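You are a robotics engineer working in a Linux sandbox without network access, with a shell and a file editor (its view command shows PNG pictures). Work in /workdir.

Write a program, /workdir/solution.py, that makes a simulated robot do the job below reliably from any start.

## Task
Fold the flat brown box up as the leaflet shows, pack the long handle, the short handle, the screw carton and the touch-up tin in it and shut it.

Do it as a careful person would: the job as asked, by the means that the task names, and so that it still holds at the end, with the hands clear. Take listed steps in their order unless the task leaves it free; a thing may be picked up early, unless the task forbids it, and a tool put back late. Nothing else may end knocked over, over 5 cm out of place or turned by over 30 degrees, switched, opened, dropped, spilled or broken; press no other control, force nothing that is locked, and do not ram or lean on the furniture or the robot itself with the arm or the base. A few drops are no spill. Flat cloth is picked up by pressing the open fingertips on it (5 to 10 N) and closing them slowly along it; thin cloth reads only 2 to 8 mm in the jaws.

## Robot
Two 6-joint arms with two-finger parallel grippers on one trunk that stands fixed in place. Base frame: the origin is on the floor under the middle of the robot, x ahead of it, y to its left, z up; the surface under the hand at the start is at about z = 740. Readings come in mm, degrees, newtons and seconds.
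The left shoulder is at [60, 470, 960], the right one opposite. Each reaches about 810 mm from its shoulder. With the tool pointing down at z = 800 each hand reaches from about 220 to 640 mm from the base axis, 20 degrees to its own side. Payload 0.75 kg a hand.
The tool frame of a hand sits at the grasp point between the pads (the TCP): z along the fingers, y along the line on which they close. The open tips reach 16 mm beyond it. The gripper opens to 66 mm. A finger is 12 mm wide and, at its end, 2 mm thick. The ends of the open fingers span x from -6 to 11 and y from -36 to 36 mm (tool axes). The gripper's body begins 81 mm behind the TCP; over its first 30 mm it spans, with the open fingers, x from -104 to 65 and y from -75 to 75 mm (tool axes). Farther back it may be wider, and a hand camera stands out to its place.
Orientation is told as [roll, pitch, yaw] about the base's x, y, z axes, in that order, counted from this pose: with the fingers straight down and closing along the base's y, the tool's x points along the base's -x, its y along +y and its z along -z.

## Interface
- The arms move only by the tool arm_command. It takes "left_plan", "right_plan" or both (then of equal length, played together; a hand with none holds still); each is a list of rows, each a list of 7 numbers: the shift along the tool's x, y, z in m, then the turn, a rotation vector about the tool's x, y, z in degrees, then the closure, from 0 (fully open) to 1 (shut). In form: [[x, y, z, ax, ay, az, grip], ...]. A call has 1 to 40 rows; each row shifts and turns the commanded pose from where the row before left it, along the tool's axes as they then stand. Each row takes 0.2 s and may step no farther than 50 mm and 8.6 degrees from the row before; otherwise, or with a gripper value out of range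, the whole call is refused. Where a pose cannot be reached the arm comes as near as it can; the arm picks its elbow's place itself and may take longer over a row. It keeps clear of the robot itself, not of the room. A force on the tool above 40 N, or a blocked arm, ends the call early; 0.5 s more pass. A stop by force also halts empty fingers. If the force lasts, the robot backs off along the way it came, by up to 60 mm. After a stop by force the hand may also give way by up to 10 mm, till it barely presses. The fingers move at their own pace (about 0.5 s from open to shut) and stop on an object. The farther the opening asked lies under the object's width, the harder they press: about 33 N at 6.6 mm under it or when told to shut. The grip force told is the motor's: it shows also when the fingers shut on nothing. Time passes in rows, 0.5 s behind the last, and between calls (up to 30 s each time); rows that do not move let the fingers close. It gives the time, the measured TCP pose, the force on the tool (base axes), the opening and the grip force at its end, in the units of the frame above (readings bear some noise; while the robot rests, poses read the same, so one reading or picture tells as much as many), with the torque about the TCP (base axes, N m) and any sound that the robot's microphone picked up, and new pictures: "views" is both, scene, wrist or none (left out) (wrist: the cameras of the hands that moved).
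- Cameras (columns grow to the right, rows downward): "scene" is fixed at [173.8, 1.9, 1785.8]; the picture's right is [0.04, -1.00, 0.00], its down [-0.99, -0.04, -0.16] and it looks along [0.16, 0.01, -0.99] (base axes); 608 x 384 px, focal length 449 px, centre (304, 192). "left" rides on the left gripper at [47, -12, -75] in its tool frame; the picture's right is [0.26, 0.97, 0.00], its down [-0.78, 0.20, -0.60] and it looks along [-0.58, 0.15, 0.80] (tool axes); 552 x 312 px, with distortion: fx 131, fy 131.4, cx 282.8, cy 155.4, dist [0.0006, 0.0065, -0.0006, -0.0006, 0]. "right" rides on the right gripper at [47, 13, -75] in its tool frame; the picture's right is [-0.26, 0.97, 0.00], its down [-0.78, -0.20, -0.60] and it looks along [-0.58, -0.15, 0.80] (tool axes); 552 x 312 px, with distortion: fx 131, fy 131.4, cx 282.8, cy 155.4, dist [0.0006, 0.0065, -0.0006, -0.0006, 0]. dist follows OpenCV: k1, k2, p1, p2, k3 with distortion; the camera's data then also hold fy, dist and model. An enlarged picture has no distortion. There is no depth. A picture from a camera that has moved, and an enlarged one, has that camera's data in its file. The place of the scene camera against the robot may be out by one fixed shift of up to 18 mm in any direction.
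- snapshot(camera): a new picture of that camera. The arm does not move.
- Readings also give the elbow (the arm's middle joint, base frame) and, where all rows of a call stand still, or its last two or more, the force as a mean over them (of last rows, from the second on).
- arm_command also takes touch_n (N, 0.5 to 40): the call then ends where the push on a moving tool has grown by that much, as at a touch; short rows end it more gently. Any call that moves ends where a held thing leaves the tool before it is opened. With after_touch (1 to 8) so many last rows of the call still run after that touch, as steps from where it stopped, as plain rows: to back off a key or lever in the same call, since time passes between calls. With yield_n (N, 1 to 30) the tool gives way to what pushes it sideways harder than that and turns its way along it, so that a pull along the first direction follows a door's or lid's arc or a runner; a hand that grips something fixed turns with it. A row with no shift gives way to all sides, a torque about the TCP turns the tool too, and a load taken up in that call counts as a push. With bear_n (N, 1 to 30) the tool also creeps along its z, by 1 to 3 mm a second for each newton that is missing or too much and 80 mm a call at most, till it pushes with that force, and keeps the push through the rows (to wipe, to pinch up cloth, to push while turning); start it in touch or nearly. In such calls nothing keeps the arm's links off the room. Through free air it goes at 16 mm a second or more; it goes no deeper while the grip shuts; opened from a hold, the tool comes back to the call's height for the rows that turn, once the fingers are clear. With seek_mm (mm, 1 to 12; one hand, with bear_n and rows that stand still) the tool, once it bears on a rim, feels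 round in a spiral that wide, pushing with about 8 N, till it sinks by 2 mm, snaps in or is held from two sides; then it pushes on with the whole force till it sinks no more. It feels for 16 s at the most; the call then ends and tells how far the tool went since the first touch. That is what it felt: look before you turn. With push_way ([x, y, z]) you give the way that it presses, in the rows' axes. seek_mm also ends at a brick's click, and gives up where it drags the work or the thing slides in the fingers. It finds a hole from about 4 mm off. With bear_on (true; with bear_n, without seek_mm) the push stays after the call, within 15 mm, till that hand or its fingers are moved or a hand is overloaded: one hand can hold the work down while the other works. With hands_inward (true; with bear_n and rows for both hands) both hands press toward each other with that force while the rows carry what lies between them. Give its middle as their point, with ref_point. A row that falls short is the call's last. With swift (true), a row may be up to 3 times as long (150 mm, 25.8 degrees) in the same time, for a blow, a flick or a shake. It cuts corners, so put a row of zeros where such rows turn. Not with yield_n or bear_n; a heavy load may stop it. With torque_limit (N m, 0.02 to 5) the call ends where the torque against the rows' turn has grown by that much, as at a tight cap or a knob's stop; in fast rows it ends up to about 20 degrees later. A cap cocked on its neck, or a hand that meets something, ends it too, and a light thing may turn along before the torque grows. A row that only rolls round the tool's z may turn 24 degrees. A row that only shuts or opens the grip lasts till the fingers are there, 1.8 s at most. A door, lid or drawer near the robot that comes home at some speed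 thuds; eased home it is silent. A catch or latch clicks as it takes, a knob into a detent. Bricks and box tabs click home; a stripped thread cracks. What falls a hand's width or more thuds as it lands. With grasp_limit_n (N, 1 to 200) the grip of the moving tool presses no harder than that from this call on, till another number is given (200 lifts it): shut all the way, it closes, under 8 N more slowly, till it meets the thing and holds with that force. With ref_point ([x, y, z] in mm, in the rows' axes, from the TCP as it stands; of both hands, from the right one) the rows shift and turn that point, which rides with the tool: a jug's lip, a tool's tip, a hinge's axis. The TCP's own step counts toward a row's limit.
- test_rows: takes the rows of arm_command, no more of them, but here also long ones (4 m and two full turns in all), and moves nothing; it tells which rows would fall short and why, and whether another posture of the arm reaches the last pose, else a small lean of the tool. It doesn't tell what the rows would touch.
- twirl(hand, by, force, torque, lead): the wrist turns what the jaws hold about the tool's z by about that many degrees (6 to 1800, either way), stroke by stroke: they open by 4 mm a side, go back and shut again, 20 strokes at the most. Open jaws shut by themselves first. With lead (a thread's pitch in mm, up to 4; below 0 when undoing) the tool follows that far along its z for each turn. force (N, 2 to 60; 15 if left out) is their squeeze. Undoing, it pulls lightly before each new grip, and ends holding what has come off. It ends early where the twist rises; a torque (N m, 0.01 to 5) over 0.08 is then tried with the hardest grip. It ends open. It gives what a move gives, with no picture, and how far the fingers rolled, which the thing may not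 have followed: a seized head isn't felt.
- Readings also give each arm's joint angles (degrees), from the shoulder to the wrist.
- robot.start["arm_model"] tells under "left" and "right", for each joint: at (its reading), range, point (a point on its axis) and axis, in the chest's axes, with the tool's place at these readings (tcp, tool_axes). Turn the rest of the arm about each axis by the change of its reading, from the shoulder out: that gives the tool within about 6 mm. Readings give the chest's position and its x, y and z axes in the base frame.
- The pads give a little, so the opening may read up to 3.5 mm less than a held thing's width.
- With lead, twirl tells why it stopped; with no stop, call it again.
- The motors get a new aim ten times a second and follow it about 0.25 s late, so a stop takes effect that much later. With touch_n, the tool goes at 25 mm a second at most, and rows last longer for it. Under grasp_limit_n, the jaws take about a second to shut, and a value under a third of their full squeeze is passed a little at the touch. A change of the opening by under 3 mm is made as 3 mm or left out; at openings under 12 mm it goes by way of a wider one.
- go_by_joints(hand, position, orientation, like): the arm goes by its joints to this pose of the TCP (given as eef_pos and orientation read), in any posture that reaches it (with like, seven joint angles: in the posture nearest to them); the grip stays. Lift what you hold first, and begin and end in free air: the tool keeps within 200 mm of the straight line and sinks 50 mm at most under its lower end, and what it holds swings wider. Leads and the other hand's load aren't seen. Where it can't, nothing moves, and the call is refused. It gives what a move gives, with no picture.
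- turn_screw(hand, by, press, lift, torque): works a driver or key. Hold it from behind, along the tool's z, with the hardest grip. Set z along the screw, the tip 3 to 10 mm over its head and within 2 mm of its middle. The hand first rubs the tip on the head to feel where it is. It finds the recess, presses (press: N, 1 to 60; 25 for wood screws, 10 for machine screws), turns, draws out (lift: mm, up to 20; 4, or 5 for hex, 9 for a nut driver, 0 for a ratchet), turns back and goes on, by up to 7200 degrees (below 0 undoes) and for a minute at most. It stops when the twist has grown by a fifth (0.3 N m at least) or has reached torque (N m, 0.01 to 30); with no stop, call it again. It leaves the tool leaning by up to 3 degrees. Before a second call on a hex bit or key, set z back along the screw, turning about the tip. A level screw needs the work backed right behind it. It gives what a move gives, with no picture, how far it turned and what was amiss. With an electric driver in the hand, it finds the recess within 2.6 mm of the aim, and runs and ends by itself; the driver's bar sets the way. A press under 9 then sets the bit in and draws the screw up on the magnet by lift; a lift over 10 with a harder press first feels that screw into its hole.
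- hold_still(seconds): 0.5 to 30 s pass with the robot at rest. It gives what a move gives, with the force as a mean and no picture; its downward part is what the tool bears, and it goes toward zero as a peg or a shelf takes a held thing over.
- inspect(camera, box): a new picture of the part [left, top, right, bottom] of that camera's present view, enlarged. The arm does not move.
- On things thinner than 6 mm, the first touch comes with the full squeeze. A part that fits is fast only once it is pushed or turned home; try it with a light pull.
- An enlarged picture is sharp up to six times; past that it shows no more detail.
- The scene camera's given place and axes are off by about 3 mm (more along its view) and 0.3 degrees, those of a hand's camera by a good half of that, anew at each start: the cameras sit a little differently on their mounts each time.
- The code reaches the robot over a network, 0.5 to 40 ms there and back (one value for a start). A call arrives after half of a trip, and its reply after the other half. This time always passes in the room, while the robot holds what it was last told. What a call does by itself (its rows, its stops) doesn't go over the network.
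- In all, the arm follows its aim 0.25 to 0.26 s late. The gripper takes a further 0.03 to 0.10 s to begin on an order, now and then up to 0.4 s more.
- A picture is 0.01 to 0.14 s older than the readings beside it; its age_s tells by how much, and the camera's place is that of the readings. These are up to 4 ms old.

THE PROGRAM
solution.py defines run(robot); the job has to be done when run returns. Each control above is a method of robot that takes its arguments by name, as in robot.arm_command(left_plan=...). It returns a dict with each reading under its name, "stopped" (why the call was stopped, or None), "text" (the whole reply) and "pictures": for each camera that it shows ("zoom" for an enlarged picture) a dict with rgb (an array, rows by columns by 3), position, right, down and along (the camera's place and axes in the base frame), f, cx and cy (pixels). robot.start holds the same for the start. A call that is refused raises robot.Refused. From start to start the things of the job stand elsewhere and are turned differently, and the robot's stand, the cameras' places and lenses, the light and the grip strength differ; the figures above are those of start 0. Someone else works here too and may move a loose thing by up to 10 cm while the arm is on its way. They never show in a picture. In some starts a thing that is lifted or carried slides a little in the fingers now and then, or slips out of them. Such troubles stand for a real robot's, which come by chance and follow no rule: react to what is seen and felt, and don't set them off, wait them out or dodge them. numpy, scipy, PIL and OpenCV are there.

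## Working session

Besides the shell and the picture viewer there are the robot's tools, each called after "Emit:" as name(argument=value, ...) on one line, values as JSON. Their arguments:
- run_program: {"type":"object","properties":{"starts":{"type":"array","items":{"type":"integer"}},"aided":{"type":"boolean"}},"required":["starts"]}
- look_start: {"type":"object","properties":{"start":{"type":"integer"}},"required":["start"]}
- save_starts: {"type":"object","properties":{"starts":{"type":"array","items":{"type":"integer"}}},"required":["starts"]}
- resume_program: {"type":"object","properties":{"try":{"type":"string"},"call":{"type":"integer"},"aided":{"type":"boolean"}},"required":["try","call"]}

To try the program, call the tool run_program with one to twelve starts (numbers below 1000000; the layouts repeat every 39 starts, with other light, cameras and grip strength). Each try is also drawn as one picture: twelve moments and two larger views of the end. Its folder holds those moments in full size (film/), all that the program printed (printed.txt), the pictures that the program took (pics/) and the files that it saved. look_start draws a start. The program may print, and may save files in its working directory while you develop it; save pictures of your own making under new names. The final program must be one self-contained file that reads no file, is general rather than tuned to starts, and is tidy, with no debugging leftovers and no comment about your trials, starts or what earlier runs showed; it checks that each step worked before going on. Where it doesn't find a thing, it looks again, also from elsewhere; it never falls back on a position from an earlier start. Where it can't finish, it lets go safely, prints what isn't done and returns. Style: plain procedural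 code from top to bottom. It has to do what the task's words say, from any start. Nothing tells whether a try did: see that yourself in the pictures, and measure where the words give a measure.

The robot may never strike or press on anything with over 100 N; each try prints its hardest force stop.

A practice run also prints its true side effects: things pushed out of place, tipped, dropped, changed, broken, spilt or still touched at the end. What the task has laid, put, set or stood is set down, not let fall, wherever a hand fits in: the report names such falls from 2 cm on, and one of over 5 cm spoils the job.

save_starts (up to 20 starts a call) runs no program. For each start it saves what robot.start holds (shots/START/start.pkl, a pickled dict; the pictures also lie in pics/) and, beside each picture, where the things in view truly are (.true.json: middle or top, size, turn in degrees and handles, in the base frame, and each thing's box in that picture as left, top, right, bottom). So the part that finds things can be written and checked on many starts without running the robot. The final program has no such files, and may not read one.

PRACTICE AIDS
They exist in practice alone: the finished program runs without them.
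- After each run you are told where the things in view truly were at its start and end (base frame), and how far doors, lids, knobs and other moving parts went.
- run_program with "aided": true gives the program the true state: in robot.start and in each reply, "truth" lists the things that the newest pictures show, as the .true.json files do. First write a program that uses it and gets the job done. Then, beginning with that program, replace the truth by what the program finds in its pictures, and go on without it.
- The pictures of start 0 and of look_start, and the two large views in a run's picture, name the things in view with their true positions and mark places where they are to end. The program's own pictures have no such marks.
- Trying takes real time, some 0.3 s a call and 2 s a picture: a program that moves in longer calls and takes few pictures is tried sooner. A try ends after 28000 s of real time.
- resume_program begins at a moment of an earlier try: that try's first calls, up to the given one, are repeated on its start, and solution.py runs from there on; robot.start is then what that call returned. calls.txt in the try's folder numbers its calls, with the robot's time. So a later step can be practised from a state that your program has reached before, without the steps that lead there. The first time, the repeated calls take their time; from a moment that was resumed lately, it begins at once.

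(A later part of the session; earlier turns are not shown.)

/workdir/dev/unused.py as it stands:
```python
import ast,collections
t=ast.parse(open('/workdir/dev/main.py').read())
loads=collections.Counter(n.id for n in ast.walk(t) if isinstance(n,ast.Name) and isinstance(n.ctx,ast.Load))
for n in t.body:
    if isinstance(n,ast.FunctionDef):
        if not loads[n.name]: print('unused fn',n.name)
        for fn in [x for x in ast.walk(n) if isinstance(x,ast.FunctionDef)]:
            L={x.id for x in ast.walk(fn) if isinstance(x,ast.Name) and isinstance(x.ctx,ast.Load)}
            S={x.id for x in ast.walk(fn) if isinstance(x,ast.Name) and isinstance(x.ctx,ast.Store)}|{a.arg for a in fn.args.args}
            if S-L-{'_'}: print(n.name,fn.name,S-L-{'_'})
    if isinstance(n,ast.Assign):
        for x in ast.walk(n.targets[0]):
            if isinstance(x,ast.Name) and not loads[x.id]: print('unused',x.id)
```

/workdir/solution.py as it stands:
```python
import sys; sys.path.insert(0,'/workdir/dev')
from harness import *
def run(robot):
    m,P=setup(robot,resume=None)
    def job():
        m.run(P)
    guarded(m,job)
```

```bash
cd /workdir && cat src/c_see.py
```

```text
# ---------------------------------------------------------------- pictures as maps of the table

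CORNER = np.array([100, -540])      # maps have 1 mm cells, with x along the columns and y along the rows
GRID = np.dstack([*np.meshgrid(np.arange(100, 800), np.arange(-540, 720)), np.full((1260, 700), TABLE)])


def project(picture, rotation, eye, points):
    """Pixels and depths of points, for a camera with these axes at eye."""
    seen = (points - eye) @ rotation
    depth = seen[..., 2]
    a, b = seen[..., 0] / np.maximum(depth, 1), seen[..., 1] / np.maximum(depth, 1)
    if picture.get('dist') is not None:
        k1, k2, p1, p2, k3 = picture['dist']
        square = a * a + b * b
        swell = 1 + square * (k1 + square * (k2 + square * k3))
        a, b = (a * swell + 2 * p1 * a * b + p2 * (square + 2 * a * a),
                b * swell + p1 * (square + 2 * b * b) + 2 * p2 * a * b)
    column, row = a * picture['f'] + picture['cx'], b * picture.get('fy', picture['f']) + picture['cy']
    return np.stack([column, row], -1), depth


def told_pose(picture):
    axes = np.array([picture[axis] for axis in ('right', 'down', 'along')]).T
    return rot(*rotvec(axes)), np.array(picture['position'])


def camera_pose(camera):
    """The axes and the position of a camera as it stands now."""
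    if camera == 'scene':
        return state['scene']
    position, rotation = true_pose(camera, read_joints(camera))
    return rotation @ arms[camera]['camera axes'], position + rotation @ arms[camera]['camera']


def close_up(camera, points, pose=None):
    """An enlarged picture of the part of a camera's view that holds these points."""
    lens = state['robot'].start['pictures'][camera]
    height, width = lens['rgb'].shape[:2]
    pixels = project(lens, *(pose or camera_pose(camera)), points)[0]
    low = np.clip(pixels.min(0), 0, [width - 60, height - 40])
    high = np.clip(pixels.max(0), low + [60, 40], [width, height])
    return state['robot'].inspect(camera=camera, box=[int(x) for x in (*low, *high)])['pictures']['zoom']


def on_table(layer, picture, rotation, eye, cells=GRID):
    """The values of a picture's layer at these cells of the table; 0 where they are out of view."""
    pixels, depth = project(picture, rotation, eye, cells)
    pixels = np.where(depth[..., None] > 20, np.clip(pixels - .5, -9, 9999), -9).astype(np.float32)
    return cv2.remap(layer, pixels, None, cv2.INTER_LINEAR)


def warmth_and_light(picture):
    """Warmth is about 0.25 for card and brass, 0.08 for white, grey and black, and 0 for the blue table."""
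    rgb = cv2.GaussianBlur(picture['rgb'].astype(np.float32), (0, 0), .75)
    light = rgb.sum(-1)
    layers = np.dstack([(rgb[..., 0] - rgb[..., 2]) / (light + 15), light])
    for sample in (on_table(layers, picture, *told_pose(picture), GRID[40:1150:4, 185:400:4]), layers):
        bluish = sample[(sample[..., 0] < .03) & (sample[..., 1] > 120), 0]
        if len(bluish) > 100:
            return layers[..., 0] - np.percentile(bluish, 35), light
    return layers[..., 0] + .06, light


def yellowness(picture):
    """About 0.035 more for brass than for card."""
    red, green, blue = cv2.split(cv2.GaussianBlur(picture['rgb'].astype(np.float32), (0, 0), 1))
    return (green - (red + blue) / 2) / (red + green + blue + 15)


def near(place, radius):
    return np.linalg.norm(GRID[..., :2] - place[:2], axis=2) < radius


def distance_to(mask):
    return cv2.distanceTransform((~mask).astype(np.uint8), cv2.DIST_L2, 3)


def grown(mask, by):
    return distance_to(mask) <= by


def shrunk(mask, by):
    return ~grown(~mask, by)


def map_of(picture, rotation, eye):
    """A picture laid onto the table, as maps of the evidence for (+) or against (-) each kind of surface.

    Card, warm and pale things, paper and any thing are told from the bare table; brass and colourless ones from card.
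    """
    layers = np.dstack([*warmth_and_light(picture), yellowness(picture)])
    warmth, light, yellow = cv2.split(on_table(layers, picture, rotation, eye))
    distance = np.linalg.norm(GRID - eye, axis=2)
    weight = np.clip(picture['f'] * (eye[2] - TABLE) / distance ** 2, 0, 1) * np.clip((light - 60) / 50, 0, 1)
    stripe = (warmth < -.13) & (light > 60)     # the deep blue band on the screw carton
    blue = (warmth < .04) & (light > 90) & ~stripe
    share = cv2.blur(blue.astype(np.float32), (91, 91))
    usual = (cv2.blur(light * blue, (91, 91)) + .02 * np.median(light[blue] if blue.any() else 250)) / (share + .02)
    pale = np.clip((light / usual - 1.35) / .2, -1, 1)
    grey = grown(shrunk(~blue & (warmth < .16), 2.5), 4)
    warm = np.clip((warmth - .13) / .07, -1, 1) * ~grey
    white = shrunk(grown(shrunk((pale > 0) & (warmth < .16) | stripe, 1), 8), 7)
    thing = np.where(white, 1, np.maximum(warm, pale * (pale > 0) - (pale <= 0)))
    on_card = yellow[warm * weight > .1]
    brass = np.clip((cv2.blur(yellow, (3, 3)) - (np.percentile(on_card, 45) if on_card.size else 0)) / .008 - 2, -1, 1)
    card = warm * ~grown(shrunk((brass > 0) & (warm > 0), 3), 6)
    if eye[2] < TABLE + 600:    # from this low the robot hides nothing, so a faint blue is the table in shadow
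        card -= grey * np.clip((.1 - warmth) / .04, 0, 1)
    maps = dict(card=card, warm=warm, thing=thing, brass=brass, pale=np.where(white, 1, -abs(warm)),
                paper=np.where(white, 1, -1 * blue), colourless=np.clip((.16 - warmth) / .04, -1, 1))
    return dict({key: (value * weight).astype(np.float32) for key, value in maps.items()}, eye=eye, blue=blue & ~white)


def view(camera, points):
    """Take a close-up of these points and lay it onto the table."""
    return map_of(close_up(camera, points), *camera_pose(camera))


def silhouette(solids, eye, border=0):
    """What these solids hide of the table from eye, as a mask and the window of the map that it belongs to."""
    outlines = []
    for solid in solids:
        stretch = (eye[2] - TABLE) / np.maximum(eye[2] - solid[:, 2:], 40)
        outlines.append(eye[:2] + (solid[:, :2] - eye[:2]) * stretch - CORNER)
    corners, size = np.vstack(outlines), np.array(GRID.shape[1::-1])
    low = np.clip(corners.min(0) - border - 1, 0, size - 1).astype(int)
    high = np.clip(corners.max(0) + border + 2, low + 1, size).astype(int)
    mask = np.zeros((high - low)[::-1], np.uint8)
    for outline in outlines:
        cv2.fillConvexPoly(mask, cv2.convexHull(((outline - low) * 16).astype(np.int32)), 1, shift=4)
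    return mask, np.s_[low[1]:high[1], low[0]:high[0]]


def footprint(solids, margin, eye=(0, 0, 1e6)):
    """The silhouette of these solids with a margin round it, as a mask of the whole map."""
    whole = np.zeros(GRID.shape[:2], bool)
    if solids:
        mask, window = silhouette(solids, np.array(eye), margin)
        whole[window] = grown(mask > 0, margin)
    return whole


def covered(solids, views, key):
    """All the evidence that the solids' silhouettes cover."""
    total = 0
    for seen in views:
        mask, window = silhouette(solids, seen['eye'])
        total += cv2.mean(seen[key][window], mask)[0] * cv2.countNonZero(mask)
    return total


def agreement(solids, views, key):
    """From 1 for an outline that lies on the edges in the views, down to 0 for one that is not seen there."""
    support = seen_at_all = length = 0
    for seen in views:
        mask, window = silhouette(solids, seen['eye'], 9)
        inside = mask > 0
        for sign, band in ((1, shrunk(inside, 1.5) & ~shrunk(inside, 7)), (-1, grown(inside, 8) & ~grown(inside, 2.5))):
            support += sign * seen[key][window][band].sum()
            seen_at_all += abs(seen[key][window][band]).sum()
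            length += band.sum() / len(views)
    return support / max(seen_at_all, .1 * length, 1)


def climb(score, values, steps, halvings=4):
    """Improve the values one at a time, in ever finer steps."""
    values, steps = np.array(values, float), np.array(steps, float)
    best = score(values)
    for _ in range(halvings + 1):
        for _ in range(8):
            before = best
            for step in np.diag(steps):
                for sign in (1, -1):
                    while (trial := score(values + sign * step)) > best:
                        best, values = trial, values + sign * step
            if best == before:
                break
        steps /= 2
    return values


def merged(views, key, height):
    """The views' evidence as one map, for things at this height over the table."""
    total, weight = np.zeros(GRID.shape[:2], np.float32), 1e-6
    for seen in views:
        scale = 1 - height / (seen['eye'][2] - TABLE)
        shift = (seen['eye'][:2] - CORNER) * (1 - scale)
        layer = cv2.warpAffine(seen[key], np.array([[scale, 0, shift[0]], [0, scale, shift[1]]]), GRID.shape[1::-1])
        total, weight = total + layer, weight + abs(layer)
    return total / np.maximum(weight, .1)


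def search(solids, inner, outer, allowed, yaws, cell):
    """The allowed place where the solids' footprint best covers one map and stands out from another; and how well."""
    inner, outer, allowed = (cv2.resize(layer.astype(np.float32), None, fx=1 / cell, fy=1 / cell,
                                        interpolation=cv2.INTER_AREA) for layer in (inner, outer, allowed))
    reach = int((np.linalg.norm(np.vstack(solids)[:, :2], axis=1).max() + 16) / cell)
    best, place = -9, None
    for yaw in yaws:
        stamp = np.zeros((2 * reach + 1,) * 2, np.uint8)
        for solid in solids:
            outline = (solid @ rot(z=yaw).T)[:, :2] / cell + reach
            cv2.fillConvexPoly(stamp, cv2.convexHull((outline * 16).astype(np.int32)), 1, shift=4)
        ring = grown(stamp > 0, 14 / cell) & ~grown(stamp > 0, 5 / cell)
        inside = cv2.filter2D(inner, -1, stamp / stamp.sum(), borderType=cv2.BORDER_CONSTANT)
        clear = -cv2.filter2D(outer, -1, ring / ring.sum(), borderType=cv2.BORDER_CONSTANT)
        score = (inside + clear) / 4 + np.minimum(inside, clear) / 2
        _, top, _, spot = cv2.minMaxLoc(np.where(allowed > .5, score, -2))
        if top > best:
            best, place = top, np.array([*(CORNER + (np.array(spot) + .5) * cell - .5), yaw])
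    return place, best


# ---------------------------------------------------------------- finding the box

def box_at(place, angles):
    return [placed(place, solid) for solid in box_solids(angles)]


def fit_box(views, place, free=(), changed=()):
    """The place and the angles that best explain the views, and how well.

    The free panels may be a little off their believed angles; the changed ones and the ears may stand anywhere.
    """
    believed = np.array([box['angles'][name] for name in free])
    least = np.array([-45 if name.endswith(' ear') else 0 for name in free])
    most = np.array([93 if name in ('back wall', 'lid', 'front wall') else 150 for name in free])

    def score(values):
        beyond = values[3:] - np.clip(values[3:], least, most)
        doubt = np.minimum(((values[3:] - believed) / 10) ** 2, 9).sum() + 20 * abs(beyond).sum()
        angles = dict(box['angles'], **dict(zip(free, values[3:])))
        return covered(box_at(values[:3], angles), views, 'card') - 12 * doubt

    values = np.r_[climb(lambda moved: score(np.r_[moved, believed]), place, [4, 4, 1], 1), believed]
    for group in (changed, *([name] for name in free if name.endswith(' ear'))):
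        trials = np.array([values])
        for index in map(free.index, group):
            angles = np.arange(least[index], most[index], 6 * len(group))
            trials = np.repeat(trials, len(angles), 0)
            trials[:, 3 + index] = np.resize(angles, len(trials))
        values = max([values, *trials], key=score)
    values = climb(score, values, [2, 2, .6] + [6] * len(free), 3)
    angles = dict(box['angles'], **dict(zip(free, values[3:])))
    return values[:3], angles, agreement(box_at(values[:3], angles), views, 'card')


def search_box(views, allowed):
    card = merged(views, 'card', 0)
    return search(box_solids(box['angles']), card, card, allowed, range(-180, 180, 3), 4)[0]


def table_corners(x0, x1, y0, y1):
    return placed((0, 0, 0), prism(rectangle(x0, x1, y0, y1), 30))


def viewpoint(hand, x, y, height, lean):
    """A waypoint for looking down from this height over the table, toward the other hand's side."""
    s = SIDE[hand]
    return waypoint([x, y, height], rot(x=-s * lean) @ rot(z=-s * 90) @ DOWN, gap=66, place=(0, 0, 0))


def stand_aside():
    go(**{hand: [viewpoint(hand, 330, s * 380, 230, 0)] for hand, s in SIDE.items()})


def find_blank():
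    """Find the flat box anywhere on the table, with more cameras from more sides if need be."""
    views = []
    stand_aside()
    for y, lean in ((None, 0), (330, 10), (150, 25)):
        if y is not None:
            go(left=[viewpoint('left', 380, y, 300, lean)] * 2)
            views.append(view('left', table_corners(110, 680, -220, 700)))
        views.append(view('scene', table_corners(110, 680, -220, 700)))
        place, _, sure = fit_box(views, search_box(views, GRID[..., 0] < 620))
        if sure > .6:
            box['place'] = place
            return
    raise Trouble('the flat box was not found')


def stand_back(farther=0):
    """Take both hands to where their cameras look down at the box from its two ends."""
    x, y = np.clip(box['place'][:2], [350, -90], [410, 230])
    beyond = 330 if box['angles']['front wall'] > 60 and y < 0 else 230
    goals = {'left': viewpoint('left', x, y + beyond + farther, 220, 30),
             'right': viewpoint('right', x, min(y, 100) - 170 - farther, 220, 36)}
    try:
        go(*[[goal] for goal in goals.values()], turn=8)
    except Trouble:
        let_go()
        state['adrift'] = True
    if state['adrift']:
        for hand, goal in goals.items():
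            swing(hand, *goal[:2])
        go(*[[goal] for goal in goals.values()])
        state['adrift'] = False


def views_of_box(cameras, margin):
    corners = np.vstack(box_at(box['place'], box['angles']))
    around = np.vstack([corners + [dx, dy, 0] for dx in (-margin, margin) for dy in (-margin, margin)])
    return [view(camera, around) for camera in cameras]


def look_at_box(*changed):
    """Measure where the box is and how its panels stand; changed names the panels that were just worked on."""
    free = [name for name, (parent, *_) in PANELS.items()
            if name in changed or box['angles'][name] > 3 or name.endswith(' ear') and box['angles'][parent] > 30]
    for farther, margin, least in ((0, 45, .75), (70, 150, .7), (140, 150, .6)):
        stand_back(farther)
        views = views_of_box(('scene', 'left', 'right'), margin)
        place = search_box(views, near(box['place'], 160)) if farther else box['place']
        place, angles, sure = fit_box(views, place, free, changed)
        if sure > least:
            box.update(place=place, angles={**angles, **ROLLED} if angles['front wall'] > LATCHED else angles)
            return
    raise Trouble('the box was not found again')


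def glance_at_box():
    """The box's place, as well as it can be seen while the right hand is busy over it."""
    views = views_of_box(('scene', 'left'), 110)
    place, _, sure = fit_box(views, box['place'])
    return place if sure > .75 else fit_box(views, search_box(views, near(box['place'], 160)))[0]


# ---------------------------------------------------------------- calibrating hands and cameras on the flat box

def blank_marks():
    """Marks (point, normal, tangent) on the flat box's outer edge and on its dark slits."""
    flat = footprint(box_at((450, 0, 0), dict.fromkeys(PANELS, 0)), 0)
    edge = []
    for name, (*_, shape) in PANELS.items():
        outline = shape[len(shape) // 2:]
        for start, end in zip(outline, np.roll(outline, -1, 0)):
            length = np.linalg.norm(end - start)
            normal = np.cross(end - start, [0, 0, 1]) / length
            normal *= np.sign(normal @ (start - outline.mean(0)))
            for point in np.linspace(start, end, 2 * max(1, int(length / 4)) + 1)[1::2]:
                column, row = np.round((point + 5 * normal)[:2] + [450, 0] - CORNER).astype(int)
                if not flat[row, column] and not (name == 'inner wall' and 35 < abs(point[0]) < 76):
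                    edge.append((point, normal, (end - start) / length))
    slits = [((s * u, -84.75, 2.2), (0, 1, 0), (1, 0, 0)) for s in END for u in range(40, 72, 3)]
    slits += [((s * 102.5, v, 2.5), (1, 0, 0), (0, 1, 0)) for s in END for v in range(96, 136, 4)]
    return np.array(edge), np.array(slits)


EDGE, SLITS = blank_marks()


def profiles(picture, rotation, eye, marks, layers, reach):
    """For the marks in view: which they are, their pixels, their normals there and the layers sampled along these."""
    points, normals, tangents = marks.transpose(1, 0, 2)
    pixels, depth = project(picture, rotation, eye, points)
    tangent = project(picture, rotation, eye, points + tangents)[0] - pixels
    normal = tangent[:, ::-1] * [1, -1] / (np.linalg.norm(tangent, axis=1, keepdims=True) + 1e-9)
    normal *= np.sign(((project(picture, rotation, eye, points + normals)[0] - pixels) * normal).sum(1, keepdims=True))
    shown = (depth > 20) & (pixels > 4).all(1) & (pixels < np.array(layers[0].shape[::-1]) - 4).all(1)
    spots = pixels[shown, None] + np.arange(-reach, reach + .1, .5)[:, None] * normal[shown, None] - .5
    samples = [map_coordinates(layer, [spots[..., 1], spots[..., 0]], order=1, mode='nearest') for layer in layers]
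    return points[shown], pixels[shown], normal[shown], *samples


def peaks(response, least):
    """For each row of half-pixel samples: how far its peak lies from the middle, and whether it is a clear one."""
    rows, top = np.arange(len(response)), response.argmax(1)
    inner = np.clip(top, 1, response.shape[1] - 2)
    before, at, after = (response[rows, inner + k] for k in (-1, 0, 1))
    vertex = (before - after) / np.minimum(before - 2 * at + after, -1e-6) / 2
    offset = (inner + vertex - (response.shape[1] - 1) / 2) / 2
    return offset[:, None], (at > least) & (top == inner)


def locate_camera(picture, rotation, eye, reaches, loose=5):
    """Refine a camera's pose in the box frame on the flat box's edges. Gives the pose and its spread, or None."""
    layers = warmth_and_light(picture)
    change = np.zeros(6)
    for reach in reaches:
        pose = rot(*change[3:]) @ rotation, eye + change[:3]
        marks = EDGE.copy()
        facing = ((pose[1] - EDGE[:, 0]) * EDGE[:, 1]).sum(1) > 0
        marks[facing, 0, 2] = .5    # an edge that faces the camera shows its foot
        points, pixels, normals, warmth, light = profiles(picture, *pose, marks, layers, reach + 3)
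        plausible = (warmth[:, :-12] > .17) & (warmth[:, 12:] < .07) & (light[:, 12:] > 100)
        offset, clear = peaks((warmth[:, 4:-8] - warmth[:, 8:-4]) * plausible, .05)
        found = [(points[clear], (pixels + offset * normals)[clear], normals[clear])]
        if reach <= 6:
            points, pixels, normals, warmth, light = profiles(picture, *pose, SLITS, layers, 8)
            beside = np.minimum(light[:, :1], light[:, -1:])
            dark = np.maximum(.85 * beside - light, 0)
            clear = (warmth[:, 0] > .17) & (warmth[:, -1] > .17) & (dark > .15 * beside).any(1)
            offset = dark @ np.arange(-8, 8.1, .5)[:, None] / (dark.sum(1, keepdims=True) + 1e-6)
            found.append((points[clear], (pixels + offset * normals)[clear], normals[clear]))
        points, targets, normals = (np.vstack(column) for column in zip(*found))
        if len(points) < 15:
            return None

        def misfit(values):
            pixels = project(picture, rot(*values[3:]) @ rotation, eye + values[:3], points)[0]
            off, soft = ((pixels - targets) * normals).sum(1), max(.4, reach / 8)
            return np.r_[soft * np.arcsinh(off / soft), values[:3] / 30, values[3:] / loose]

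        fit = least_squares(misfit, change, max_nfev=20)
        change = fit.x
    if (abs(fit.fun) < .7).sum() < 70:
        return None
    return rot(*change[3:]) @ rotation, eye + change[:3], np.sqrt(np.diag(np.linalg.inv(fit.jac.T @ fit.jac)))


def locate_mount(hand):
    """Find where a hand's camera truly sits from the edges of the open fingertips in its picture."""
    arm, marks = arms[hand], []
    for s in (-1, 1):
        y = s * gap_of(hand) / 2
        for start, direction, normal, spots in (((-2, y, 16), (1, 0, 0), (0, 0, 1), np.linspace(1.5, 8.2, 8)),
                                                ((-2, y, 16), (-.141, 0, -1), (-1, -s, 0), np.linspace(3, 30, 14)),
                                                ((7.7, y + s * 3.16, 16), (.205, s * .431, -1), (1, s, 0),
                                                 np.linspace(3, 30, 14))):
            marks += [(start + spot * np.array(direction), normal, direction) for spot in spots]
    marks, axes, told = np.array(marks), arm['camera axes'], arm['camera']
    picture = close_up(hand, np.array([(x, y, 16) for x in (-22, 42) for y in (-55, 55)]), (axes, told))
    light = cv2.GaussianBlur(picture['rgb'].max(2).astype(np.float32), (0, 0), 1)
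    for reach in (20, 10, 5, 3):
        points, pixels, normals, samples = profiles(picture, axes, arm['camera'], marks, [light], reach + 2)
        offset, clear = peaks(samples[:, 4:] - samples[:, :-4], 10)

        def misfit(eye):
            off = project(picture, axes, eye, points)[0] - pixels - offset * normals
            return np.r_[(off * normals).sum(1)[clear], (eye - told) / 10]

        arm['camera'] = least_squares(misfit, arm['camera'], loss='cauchy', f_scale=reach / 5).x
    arm['mount'] = arm['camera']


def photograph_blank(hand, middle, higher):
    """Pictures of the flat box from many postures of the wrist, each with the joints' readings."""
    s, shots = SIDE[hand], []
    for dx, dy, z, yaw, outward, sideways in (
            (0, 60, 130, 45, 10, 0), (20, 0, 90, -10, 25, 10), (0, 30, 90, 90, 20, 25), (30, 40, 80, 140, 25, 20),
            (-30, 20, 100, 100, 20, -25), (-20, -30, 70, 60, 33, 0), (-30, 80, 140, 0, -5, 5)):
        position = np.array([middle[0] + dx, middle[1] + s * dy, TABLE + z + higher])
        bearing = np.degrees(np.arctan2(*(position - shoulder(hand))[1::-1]))
        rotation = rot(z=bearing) @ rot(s * sideways, -outward) @ rot(z=-s * yaw - bearing) @ DOWN
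        go(**{hand: [(position, rotation, 66, np.zeros(3))] * 2}, turn=8, views='wrist')
        shots.append((hand, read_joints(hand), state['reply']['pictures'][hand]))
        if 'mount' not in arms[hand] and len(shots) == 6:
            locate_mount(hand)
    go(**{hand: [stay(hand, rise=60), viewpoint(hand, 330, s * 380, 230, 0)]}, turn=8)
    return shots


def calibrate(higher=0):
    """Find the joints' offsets, the cameras' true poses and the flat box's place, so that all pictures agree."""
    def seen_from_above():
        stand_aside()
        return fit_box([view('scene', table_corners(110, 680, -220, 700))], box['place'])[0]

    find_blank()
    before = seen_from_above()
    x, y = np.clip(box['place'][0], 340, 420), box['place'][1]
    shots = photograph_blank('left', (x, max(y, 10)), higher)
    shots += photograph_blank('right', (x - 20, np.clip(y - 70, -60, 30)), higher)
    if abs(seen_from_above() - before).max() > 6:      # the box was moved meanwhile
        return False
    start = np.r_[box['place'], *[np.r_[arms[hand]['offsets'], arms[hand]['camera']] for hand in SIDE]]
    prior = np.r_[box['place'], *[np.r_[np.zeros(6), arms[hand]['mount']] for hand in SIDE]]
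    spread = np.array([20, 20, 3] + ([1.5, 1.5, 1.5, 3, 3, 3] + [.5] * 3) * 2)

    def camera_in_box(values, hand, joints):
        own = values[3:12] if hand == 'left' else values[12:]
        position, rotation = forward(hand, joints + own[:6])
        return (rot(z=-values[2]) @ rotation @ arms[hand]['camera axes'],
                relative(values[:3], position + rotation @ own[6:]))

    def misfit(values):
        terms = [(values - prior) / spread]
        for hand, joints, (rotation, eye, loose) in located:
            axes, position = camera_in_box(values, hand, joints)
            terms += [(position - eye) / (.3 + loose[:3].max() / 2),
                      rotvec(axes @ rotation.T) / (.1 + loose[3:].max() / 2)]
        return np.concatenate(terms)

    for reaches in ((28, 18, 10, 6, 4, 3), (12, 6, 4, 3), (6, 4, 3)):
        located = [(hand, joints, locate_camera(picture, *camera_in_box(start, hand, joints), reaches))
                   for hand, joints, picture in shots]
        located = [shot for shot in located if shot[2]]
        fit = least_squares(misfit, start, loss='cauchy', f_scale=1.5)
        start = fit.x
    good = [hand for (hand, *_), off in zip(located, fit.fun[21:].reshape(-1, 6)) if abs(off).max() < 4]
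    if min(good.count(hand) for hand in SIDE) < 3:
        return False
    box['place'] = fit.x[:3]
    for hand, own in zip(SIDE, fit.x[3:].reshape(2, 9)):
        arms[hand].update(offsets=own[:6], camera=own[6:])
    calibrate_scene()
    return True


def calibrate_scene():
    """Correct the scene camera's pose, so that it sees the flat box where the hands' cameras do."""
    place = box['place']
    rotation, eye = told_pose(state['robot'].start['pictures']['scene'])
    picture = close_up('scene', placed(place, prism(rectangle(-185, 185, -230, 390), 0)))
    seen = [map_of(picture, rotation, eye)]
    flat = box_at(place, box['angles'])
    x, y = climb(lambda shift: covered([solid + [*shift, 0] for solid in flat], seen, 'card'), [0, 0], [8, 8])
    eye = eye - [x, y, 0]
    pose = locate_camera(picture, rot(z=-place[2]) @ rotation, relative(place, eye), (10, 6, 4, 3), loose=.2)
    state['scene'] = (rot(z=place[2]) @ pose[0], placed(place, pose[1])) if pose else (rotation, eye)
```

```bash
cd /workdir && cat src/e_fold.py
```

```text
# ---------------------------------------------------------------- placing the box

# For each kind of work: the best y for the box; how far from its middle the hands work toward the trunk, and between
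# which v; how far the table has to back it there; and how far the sides and the wings reach toward the leaflet.
NEEDS = {'near side': (30, 114, (30, 30), 132, 158, 146), 'far side': (30, 100, (30, 30), 105, 160, 192),
         'ears': (30, 108, (-90, 110), 105, 150, 146), 'tray': (-50, 121, (20, 225), 132, 110, 146)}


def drawback(place, work):
    """How badly a place suits this work: the box should lie clear of the trunk, the table's edge and the leaflet."""
    best_y, inward, ends, backed, side, wing = NEEDS[work]
    x, y, yaw = place
    u, v, _ = relative(place, placed(state['leaflet'], np.linspace(LEAFLET[0], LEAFLET[2], 85))).T
    reach = np.interp(v, [-200, -150, 150, 190, 300, 360], [105, side, side, 146, wing, wing - 50])
    on_leaflet = (reach - u)[(v > -200) & (v < 360)].max(initial=0)
    nearest = placed(place, [(-inward, end, 0) for end in ends])[:, 0].min()
    too_near = max(0, state['trunk'] - nearest, state['edge'] + backed - inward - nearest)
    awkward = max(x - 398, .3 * (386 - x), 0) + .4 * abs(y - best_y) + abs(yaw) * (.6 + .06 * abs(yaw))
    return 1.5 * on_leaflet + 4 * too_near + awkward


def work_place(work):
    places = [(x, NEEDS[work][0], yaw) for x in range(356, 431, 2) for yaw in range(-12, 13)]
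    return np.array(min(places, key=lambda place: drawback(place, work)), float)


def fingertip(hand, place, spot, push):
    """A waypoint for the shut fingertips at a spot on the box, leaning toward the shoulder as far as needed."""
    point = placed(place, spot)
    bearing = np.degrees(np.arctan2(*(point - shoulder(hand))[1::-1]))
    lean = np.degrees(np.arcsin(np.clip((np.linalg.norm((point - shoulder(hand))[:2]) - 560) / 216, .15, .75)))
    rotation = rot(z=bearing) @ rot(y=-lean) @ DOWN
    return waypoint(point - [0, 0, TABLE], rotation, 0, 0, push, place=(0, 0, 0))


def slide_blank(goal):
    """Press the box down with a fingertip of each hand and slide it to the goal."""
    start, spots = box['place'], {}
    for hand, v in (('left', 240), ('right', -115 if box['angles']['front wall'] < 5 else -35)):
        u = min(range(-80, 81, 10), key=lambda u: abs(placed(start, [u, v, 0])[0] - 370) + abs(u) / 4)
        spots[hand] = np.array([u, v, 3.0])

    def both(place, rise=0, press=0, drag=0):
        ways = {}
        for hand, spot in spots.items():
            travel = placed(goal, spot) - placed(start, spot)
            push = drag * travel / max(np.linalg.norm(travel), 5) - [0, 0, press]
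            ways[hand] = fingertip(hand, place, spot + [0, 0, rise], push)
        return ways

    def follow(points, **options):
        go([point['left'] for point in points], [point['right'] for point in points], **options)

    follow([both(start, 80), both(start, 30), both(start, 8)], step=20, turn=8)
    follow([both(start), both(start, 0, 8)], step=3)
    follow([both(start + (goal - start) * share, 0, 8, 4) for share in [*np.linspace(0, 1, 6), 1, 1, 1]], step=8)
    follow([both(goal, 0, 4), both(goal), both(goal, 15), both(goal, 70)], step=15)
    box['place'] = goal


def front_wall_grip(gap, rise=0, push=(0, 0, 0)):
    return along([0, -88, 22 + rise], gap=gap, push=push)


def take_front_wall():
    """Grip the front wall lightly: a hard pinch works its tabs out of their slots."""
    go(right=[front_wall_grip(44, 60), front_wall_grip(44)] + [front_wall_grip(0)] * 4, step=15, grasp_limit_n=14)


def leave_front_wall():
    go(right=[front_wall_grip(0)] * 2 + [front_wall_grip(44)] * 2 + [front_wall_grip(44, 60)], step=12)


def carry_tray(goal):
    """Take the folded tray by its front wall and slide it to the goal."""
    take_front_wall()
    box['place'] = goal
    leave_front_wall()


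# ---------------------------------------------------------------- sides and wings

def crease_near_side():
    """The right hand holds the near side down while a left fingertip lifts the opposite edge of the flat box."""
    def hold(rise, push=(0, 0, 0)):
        return across('right', [-110, 30, 3 + rise], 2, 28, push=push)

    def edge(angle, away=0, rise=0, push=(0, 0, 0)):
        (c, s), length = cos_sin(angle), 250.2 + away
        return across('left', [length * c + 1.5 * s - 101.5, 30, 1.5 + length * s - 1.5 * c + rise], 5 - .8 * angle, 28,
                      1, 66, push)

    def lift(angle, force):
        c, s = cos_sin(angle)
        return edge(angle, push=force * np.array([-c - .29 * s, 0, .29 * c - s]))

    firm = hold(0, (5, 0, -16))
    go([edge(0, 5, 70), edge(0, 5, 8)], [hold(70), hold(8)], step=15)
    go([edge(0, 5), edge(0, 5, push=(0, 0, -3)), edge(0, push=(-7, 0, -2))],
       [hold(0), hold(0, (4, 0, -16)), firm], step=3)
    go([lift(angle, 7) for angle in [*np.linspace(0, 46, 14)[1:], *[46] * 10]], [firm], step=10)
    shares = np.linspace(1, 0, 7)[1:]
    lowering = [lift(22 + 24 * share, 1 + 6 * share) for share in shares]
    easing = [hold(0, (5 * share, 0, -8 - 8 * share)) for share in shares]
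    go(lowering + [edge(22, 15), edge(22, 15), edge(10, 15, 30), edge(10, 15, 70)],
       easing + [hold(0, (0, 0, -6)), hold(10), hold(50)], step=15)
    box['angles']['near side'] = 21


def tip_up(grip, hold):
    """Tip the box up by a wall and lower it again, while the other hand holds a panel down.

    grip(angle, gap, rise) and hold(rise, press) give the waypoints of the two hands.
    """
    angles = np.linspace(0, 56, 12)
    up, down = angles[1:], angles[-2::-1]
    easing = [hold(np.interp(angle, [0, 25], [14, 3]), np.interp(angle, [20, 40], [0, 1])) for angle in down]
    return [([grip(0, 44, 70), grip(0, 44, 35), grip(0, 44)], [hold(70), hold(8), hold(0)]),
            ([grip(0, 44), grip(0), grip(0)], [hold(0, 1)]),
            ([grip(angle) for angle in up] + [grip(56)] * 8, [hold(4 * cos_sin(angle)[1], 1) for angle in up]),
            ([grip(angle) for angle in down] + [grip(0), grip(0, 40), grip(0, 40, 70)],
             easing + [hold(20), hold(60), hold(70)])]


def crease_sideways(s, kind):
    """The left hand holds a side or a wing down while the right tips the box up by the opposite side wall."""
    hinge, v, lean, grip_v = {'side': (101.5, 30, 28, 30), 'wing': (97, 225, 20, 20)}[kind]

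    def hold(rise, press=0):
        return across('left', [s * (hinge + 9), v, 3 + rise], 4 * s, lean, push=(0, 0, -9 * press))

    def grip(angle, gap=0, rise=0):
        c, k = cos_sin(angle)
        return across('right', [s * (103 - 204.5 * c + 20 * k), grip_v, 204.5 * k + 20 * c + rise],
                      s * max(.7 * angle, 5 * s), gap=gap)

    for gripping, holding in tip_up(grip, hold):
        go(holding, gripping, step=12)
    box['angles'][f'{END[s]} {kind}'] = 21


def fold_over(s, kind):
    """Fold a creased side or wing as far inward as it goes, while the other hand anchors the box."""
    hinge, length, v = {'side': (101.5, 47.2, 30), 'wing': (97, 39.3, 200)}[kind]
    pusher, holder = ('right', 'left') if s < 0 else ('left', 'right')

    def pad(angle, away=0, rise=0, force=0):
        (c, k), below = cos_sin(angle), np.interp(angle, [45, 90], [8, 12])
        radius, drop = (length, below) if angle < 90 else (length - below, 0)
        point = [s * (hinge + radius * c + 1.5 * k + away), v, max(radius * k + 1.5 - 1.5 * c - drop, 5) + rise]
        c, k = cos_sin(max(angle - 90, 0))
        lean = np.interp(angle, [25, 70], [5, 28]) if s < 0 else 28     # upright, the gripper passes over the trunk
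        return across(pusher, point, -s * np.interp(angle, [90, 150], [2, -20]), lean, s, 66,
                      (-s * force * c, 0, -force * k))

    def anchor(against=0, rise=0, press=16):
        if s < 0:
            return across(holder, [hinge + 8.5, v, 3 + rise], 0, 28, push=(-.6 * against, 0, -press))
        return across(holder, [-hinge, v, 16 + rise], 5, 28, gap=0 if press else 44,
                      push=(.55 * against, 0, -press / 2))

    go(**{pusher: [pad(16, 9, 70), pad(16, 9, 8)], holder: [anchor(0, 70, 0), anchor(0, 8, 0)]}, step=15)
    go(**{pusher: [pad(16, 9), pad(16, 9), pad(16, 2)], holder: [anchor(0, 0, 0), anchor()]}, step=3)
    force = 8
    for start, end in ((16, 40), (40, 65), (65, 100), (100, 140), (140, 178)):
        angles = np.linspace(start, end, 6)
        go(**{pusher: [pad(angle, force=force) for angle in angles],
              holder: [anchor(force * cos_sin(max(angle - 90, 0))[0]) for angle in angles]}, step=4)
        c, k = cos_sin(max(end - 90, 0))
        force = np.clip(force + .6 * lag_of(pusher) @ [s * c, 0, k], 3, 14)
    go(**{pusher: [pad(180, force=10)] * 12, holder: [anchor()]})
    go(**{pusher: [pad(angle) for angle in np.linspace(165, 85, 6)]}, step=8)
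    go(**{pusher: [pad(85, 20), pad(85, 20, 60)], holder: [anchor(0, 0, 0), anchor(0, 70, 0)]}, step=10)
    box['angles'][f'{END[s]} {kind}'] = 84 if kind == 'side' else 96


def floor_hold(hand, u, v, rise, press=0):
    return along([u, v, 3 + rise], 30 * SIDE[hand], push=(0, 0, -press))


# ---------------------------------------------------------------- ears and front wall

def fold_ear(s, which):
    """Sweep an ear inward with one open finger, low down, while the other hand holds the floor."""
    e, pusher, holder = (-1, 'right', 'left') if which == 'front' else (1, 'left', 'right')

    def pad(angle, rise=0, force=0, away=0, inward=0):
        (c, k), radius = cos_sin(angle), np.interp(angle, [80, 120], [38, 42]) - inward
        behind = np.interp(angle, [0, 90, 130, 170], [2, 7, 8, 10])
        point = [s * (102 - radius * k + behind * c + away), e * (93 + radius * c + behind * k),
                 np.interp(angle, [80, 120], [8, 28]) + rise]
        return across(pusher, point, s * min(angle / 6, 5), 24, s, 66, (-s * c * force, -e * k * force, 0))

    holding = [floor_hold(holder, -35 * s, -5 * e, *step) for step in ((70,), (8,), (3,), (0,), (0, 16))]
    go(**{pusher: [pad(0, rise, away=17, inward=46) for rise in (70, 45, 0)], holder: holding[:3]}, step=15)
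    go(**{holder: holding[3:]}, step=3)
    angles = [*np.linspace(0, 90, 9)[1:], *np.linspace(90, 162, 9)]
    go(**{pusher: [pad(0, away=8, inward=30), pad(0)] + [pad(angle, force=2.5) for angle in angles]}, step=6)
    go(**{pusher: [pad(163, force=2)] * 8 + [pad(150), pad(130), pad(110), pad(100, 45)]}, step=8)
    go(**{holder: holding[3::-1]}, step=15)
    box['angles'][f'{END[s]} {which} ear'] = 88


def pinch_back_ear(s):
    """Pinch a back ear flat against its side, so that it stays out of the back wall's way."""
    def jaws(v, inward, outward, rise=0):
        middle = s * (101.5 + (outward - inward) / 2)
        return across('left', [middle, v, 16 + rise], -3, 24, gap=max(0, inward + outward))

    holding = [floor_hold('right', -35 * s, -5, *step) for step in ((70,), (8,), (3,), (0,), (0, 16))]
    go([jaws(118, 36, 18, 70), jaws(118, 36, 18, 50)], holding, step=12)
    sweep = [jaws(118, 36, 18), jaws(95, 36, 18), jaws(80, 34, 16), jaws(67, 26, 11), jaws(57, 15, 6)]
    go(sweep + [jaws(55, 1, -1)] * 12, step=8)
    go(sweep[:1:-1] + [jaws(85, 34, 16, 55)], step=10, rubbing=True)
    go(right=holding[3::-1], step=15)
    box['angles'].update({f'{END[s]} side': 88, f'{END[s]} back ear': 93})


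def crease_front():
    """The right hand holds the front wall down while the left tips the box up by its near side."""
    def hold(rise, press=0):
        return floor_hold('right', 0, -101, rise, 14 * press)

    def grip(angle, gap=0, rise=0):
        c, k = cos_sin(angle)
        return across('left', [-104, 120 * c - 21 * k - 88, 120 * k + 21 * c + rise], -3, 35 - angle / 2, gap=gap)

    for gripping, holding in tip_up(grip, hold):
        go(gripping, holding, step=12)
    box['angles']['front wall'] = 22


def roll_front():
    """Push the front wall up, roll the inner wall over the ears, pinch it home and press its tabs into their slots.

    Meanwhile the left hand holds the far side upright, which stops the wall from being pushed in over the floor.
    """
    def hold(press=0, against=0, gap=0, rise=0):
        return across('left', [101.5, 36 + .4 * rise, 16 + rise], -3, 28, gap=gap, push=(0, -against, -press))

    def inner_pad(v, z, tilt, gap, push=(0, 0, 0)):
        return along([56, v, z], -tilt, 1, gap, push)

    def raising(angle, away=0, rise=0, force=0):
        c, s = cos_sin(angle)
        return inner_pad(-93.5 - 100.3 * c - 1.5 * s - away, 100.3 * s - 8.5 - 1.5 * c + rise,
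                         np.interp(angle, [20, 90], [22, 12]), np.interp(angle, [55, 90], [0, 44]), (0, force, 0))

    def backing(angle, away=0, rise=0, force=0):
        c, s = cos_sin(angle)
        return along([56, -93 - 39 * c - away, 39 * s + rise], -70, -1, 66, (0, force, 0))

    def rolling(slope):
        """The pad on the inner wall, when that points this far below the level."""
        (c, s), (top_c, top_s) = cos_sin(slope), cos_sin(np.interp(slope, [-90, -10], [5, 50]))
        v = -91.5 + 6.3 * top_s + 37.5 * c + np.interp(slope, [-90, 0, 90], [-3.5, 0, 1.5])
        z = 49.5 + 6.3 * top_c - 37.5 * s + 1.5 * c
        force = np.interp(slope, [-90, -50, 0, 25, 60], [4.5, 6, 6.5, 5.5, 0])
        if sprung and slope < 8:
            tilt = np.degrees(np.arctan2(z - 39, v + 93))
            return inner_pad(v, z, tilt, np.hypot(z - 39, v + 93), (0, np.interp(slope, [-30, 8], [4, 2]), -force * c))
        gap = max(44 * (slope < 0), v + np.interp(slope, [0, 12], [102, 92]))
        return inner_pad(v, z, np.interp(slope, [30, 70], [12, 0]), gap, (0, -force * min(s, 0), -force * c))

    def pinch(tilt=0, press=0, z=14):
        return along([56, -88, z], tilt, push=(0, 0, -press))

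    def ridge(rise, press=0):
        return across('left', [-72, -83, 53 + rise], -13, 22, push=(0, 0, -press))

    # Half rolled, the wall is too limp to be pushed up by its edge; then the outer finger backs it.
    stands, bend = box['angles']['front wall'], box['angles']['wall top'] + box['angles']['inner wall']
    sprung = stands + 1.5 * bend > 90
    lift, start, away, slope = (backing, min(stands, 50), 35, -60) if sprung else (raising, 14, 10, -90)
    state['clicks'] = 0
    go([hold(gap=44, rise=rise) for rise in (70, 35, 0)], [lift(start, away, rise) for rise in (60, 10, 0)],
       step=15, grasp_limit_n=200)
    go([hold(gap=44), hold(), hold(), hold(12)], [lift(start, 8), lift(start, 3)], step=3)
    go([hold(12, 2)], [lift(angle, force=4) for angle in np.linspace(start, 90, 11)], step=6)
    for last in (-40, -15, 0, 15, 30, 45, 60, 90):
        if slope < last:
            go([hold(12, 5 * (last < 0))], [rolling(at) for at in np.linspace(slope, last, 6)], step=5, rubbing=True)
            box['angles'].update({'front wall': 52, 'wall top': 25 + .25 * last, 'inner wall': 25 + .25 * last})
            slope = last
        if lag_of('right')[2] > 27:
            raise Trouble('the inner wall does not go down')
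    go(right=[pinch()] * 5, step=5, rubbing=True)
    for _ in range(8):      # if the tabs stick on the floor, working the jaws like a ratchet lifts them
        if gap_of('right') > 11 and not state['clicks']:
            go(right=[pinch(8, z=6)] * 3 + [pinch(4, z=18)] + [pinch(4 - gap_of('right'), z=18)] * 4 + [pinch()],
               turn=3, rubbing=True)
    if not 6.5 < gap_of('right') < 22 and not state['clicks']:
        raise Trouble('the inner wall does not lie against the ears')
    go([hold(), hold(gap=40), hold(gap=40), hold(gap=40, rise=60),
        across('left', [-15, 45, 75], -8), ridge(35), ridge(5)], step=15, rubbing=True)
    for press in (16, 20, 22, 22):
        if not state['clicks']:
            go([ridge(2)], [pinch(-5), pinch(), pinch(), pinch()], turn=3, rubbing=True, grasp_limit_n=200)
            go([ridge(0), ridge(0, 8), ridge(0, 8)] + [ridge(0, press)] * 4, [pinch()] * 3 + [pinch(0, 8)],
               step=3, rubbing=True, grasp_limit_n=14)
        for tilts, limit in (((-6, -6), 14), ((-6, -6, -6, 0, 6, 6, 6), 200), ((0, 0, 0), 14)):
            if not state['clicks']:     # the ratchet worked the other way drags the inner wall down
                go([ridge(0, press - 2)], [pinch(tilt, 6) for tilt in tilts], turn=3, rubbing=True, grasp_limit_n=limit)
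    if state['clicks']:
        box['angles'].update(ROLLED)
    go([ridge(0), ridge(30), ridge(70)], [pinch()], rubbing=True)
    go(right=[stay('right', 50), stay('right', 50), stay('right', 50, rise=70)])


def seat_front():
    """Press the front wall's ridge down, so that the tabs sit deep in their slots."""
    def ridge(rise, press=0):
        return across('right', [0, -89, 52 + rise], 0, 4, push=(0, 0, -press))

    go(right=[ridge(50), ridge(6)], turn=8)
    go(right=[ridge(0, press) for press in (0, 12, 18, 22) for _ in range(5)], step=3)
    go(right=[ridge(0), ridge(60)], step=15)


# ---------------------------------------------------------------- flap and lid

def fold_flap():
    """The right hand tips the box so that the flap comes off the table; the left takes it and bends it up."""
    def wall(tip):
        c, k = cos_sin(tip)
        return along([0, 5 * c - 22 * k - 93, 5 * k + 22 * c], -tip)

    def flap(tip, angle, gap=0, away=0, push=(0, 0, 0)):
        (c, k), (flap_c, flap_k) = cos_sin(.92 * tip), cos_sin(angle)
        return along([0, 404.7 * c - 93 + (11 + away) * flap_c, 404.7 * k + 1.5 + (11 + away) * flap_k], 90 - angle,
                     gap=gap, push=push)

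    go([along([0, 330, 184], 30, gap=66)], grasp_limit_n=200)
    take_front_wall()
    go([along([0, 400, 184], 45, gap=66), flap(16, 30, 66, 60)], [wall(8), wall(16)], step=20)
    go([flap(16, 30, 66)] * 2 + [flap(16, 30)] * 3, step=10)
    tips = np.linspace(16, 0, 7)[1:]
    go([flap(tip, 75 - tip * 45 / 16) for tip in tips], [wall(tip) for tip in tips], step=10)
    go([flap(0, angle, push=(0, 0, -3)) for angle in (90, 110, 130, 130, 130, 130, 130)])
    go([flap(0, 105), flap(0, 80), flap(0, 78, 30), flap(0, 78, 30), flap(0, 78, 30, 60)], step=12)
    leave_front_wall()
    box['angles']['flap'] = 67


def on_lid(back, lid, distance, height):
    """The point (u = 0) at this distance from the lid's hinge and height over its inner face's plane."""
    (back_c, back_s), (c, s) = cos_sin(back), cos_sin(back + lid)
    return np.array([0, 91.5 + 48 * back_c + distance * c - height * s, 1.5 + 48 * back_s + distance * s + height * c])


def crease_lid():
    """Lift the lid by a wing, so that it stays high enough for a finger to get under it."""
    def wing(angle, gap=0, away=0):
        point = on_lid(.85 * angle, .15 * angle, 95, 18 + away) + [-95, 0, 0]
        return across('left', point, 5, 25 - .7 * angle, gap=gap)

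    take_front_wall()
    go([wing(0, 40, 70), wing(0, 40), wing(0, 40)], step=15)
    go([wing(0)] * 9, [front_wall_grip(0, push=(0, 0, -6))], grasp_limit_n=15)
    go([wing(angle) for angle in [*np.linspace(0, 78, 14)[1:], *[78] * 12]], step=12)
    go([wing(65), wing(50), wing(38), wing(32, 30), wing(32, 30), wing(32, 30, 60)], step=12, grasp_limit_n=200)
    leave_front_wall()
    box['angles']['back wall'] = 22


def raise_lid():
    """Get a finger behind the lid, push the back wall upright and bend the lid over until it hangs above the tray."""
    def behind(back, lid, distance, away=0):
        point = on_lid(back, lid, distance, -1.5 - away)
        return along([0, point[1], max(point[2], 50)], np.interp(back + lid, [30, 90, 150], [72, 42, 50]))

    back, lid = box['angles']['back wall'], box['angles']['lid']
    take_front_wall()
    go([along([0, 360, 220], 30, gap=0), behind(back, lid, 225, 35), behind(back, lid, 148, 25)], step=20)
    go([behind(back + (90 - back) * share, lid + 10 * share, np.interp(share, [.4, 1], [148, 95]))
        for share in np.linspace(0, 1, 11)], [front_wall_grip(0, push=(0, 0, -6))], step=10)
    go(right=[front_wall_grip(40), front_wall_grip(40), front_wall_grip(40, 40), along([0, -130, 70], -25, gap=40),
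              along([0, -104, 12], -35), along([0, -97, 12], -35)], step=15)
    go([behind(90, angle, 85) for angle in np.linspace(min(lid + 12, 60), 60, 9)], step=8)
    if lag_of('left')[2] > 15:
        raise Trouble('the lid does not go down')


def tuck_flap():
    """With one right finger on the lid and the other pushing the flap in, shut the lid; the left backs the box."""
    def jaws(ajar, inward, gap, tilt, against=0, press=0, rise=0):
        return along(on_lid(90, 90 - ajar, 172.2 - inward, -1.5) + [0, 0, rise], tilt, 1, gap, (0, against, -press))

    def backing(away, z=38, against=0):
        return along([0, 94 + away, z], 25, push=(0, -against, 0))

    go(right=[along([0, -125, 20], -30), along([0, -125, 150], -10, gap=66), jaws(32, 28, 66, -4, rise=22),
              jaws(32, 28, 66, -4, rise=3), jaws(23, 28, 66, -4)], step=12)
    go([along([0, 45, 125], 45), backing(14, 90), backing(14), backing(2), backing(0)], step=12)
    go(right=[jaws(18, 28, 66, -4)], step=5)
    force = 7
    go([backing(0, against=force)], [jaws(18, 46, 44, -4, force)] * 2, step=3, rubbing=True)
    force = np.clip(force - lag_of('right')[1], 2, 14)
    go([backing(0, against=force)], [jaws(18, 46, 44, -4, force)] * 3 + [jaws(8, 46, 44, -14, force, 2)] * 4,
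       step=3, rubbing=True)
    go([backing(0, against=1)], [jaws(7, 46, 66, -6, 0, 3)] * 2, step=3, rubbing=True)
    go([backing(0, against=3)], [jaws(0, 46, 66, 0, 0, press) for press in (3, 10, 16) for _ in range(3)],
       step=5, rubbing=True)
    go([backing(6)], [jaws(0, 46, 66, 0), jaws(0, 46, 66, 0, rise=15)], step=5, rubbing=True)
    go([backing(15, 90), backing(60, 160)], [jaws(0, 46, 66, 0, rise=70)], rubbing=True)


def shut_lid():
    raise_lid()
    tuck_flap()
    box['angles'].update({'back wall': 90, 'lid': 90, 'flap': 88, 'near wing': 90, 'far wing': 90})
```

```bash
cd /workdir && cp dev/main.py solution.py && python3 -m py_compile solution.py && python3 dev/unused.py; grep -nE "open\(|truth|pickle|imwrite|\.save|TODO|debug" solution.py
```

```text
unused fn run
```

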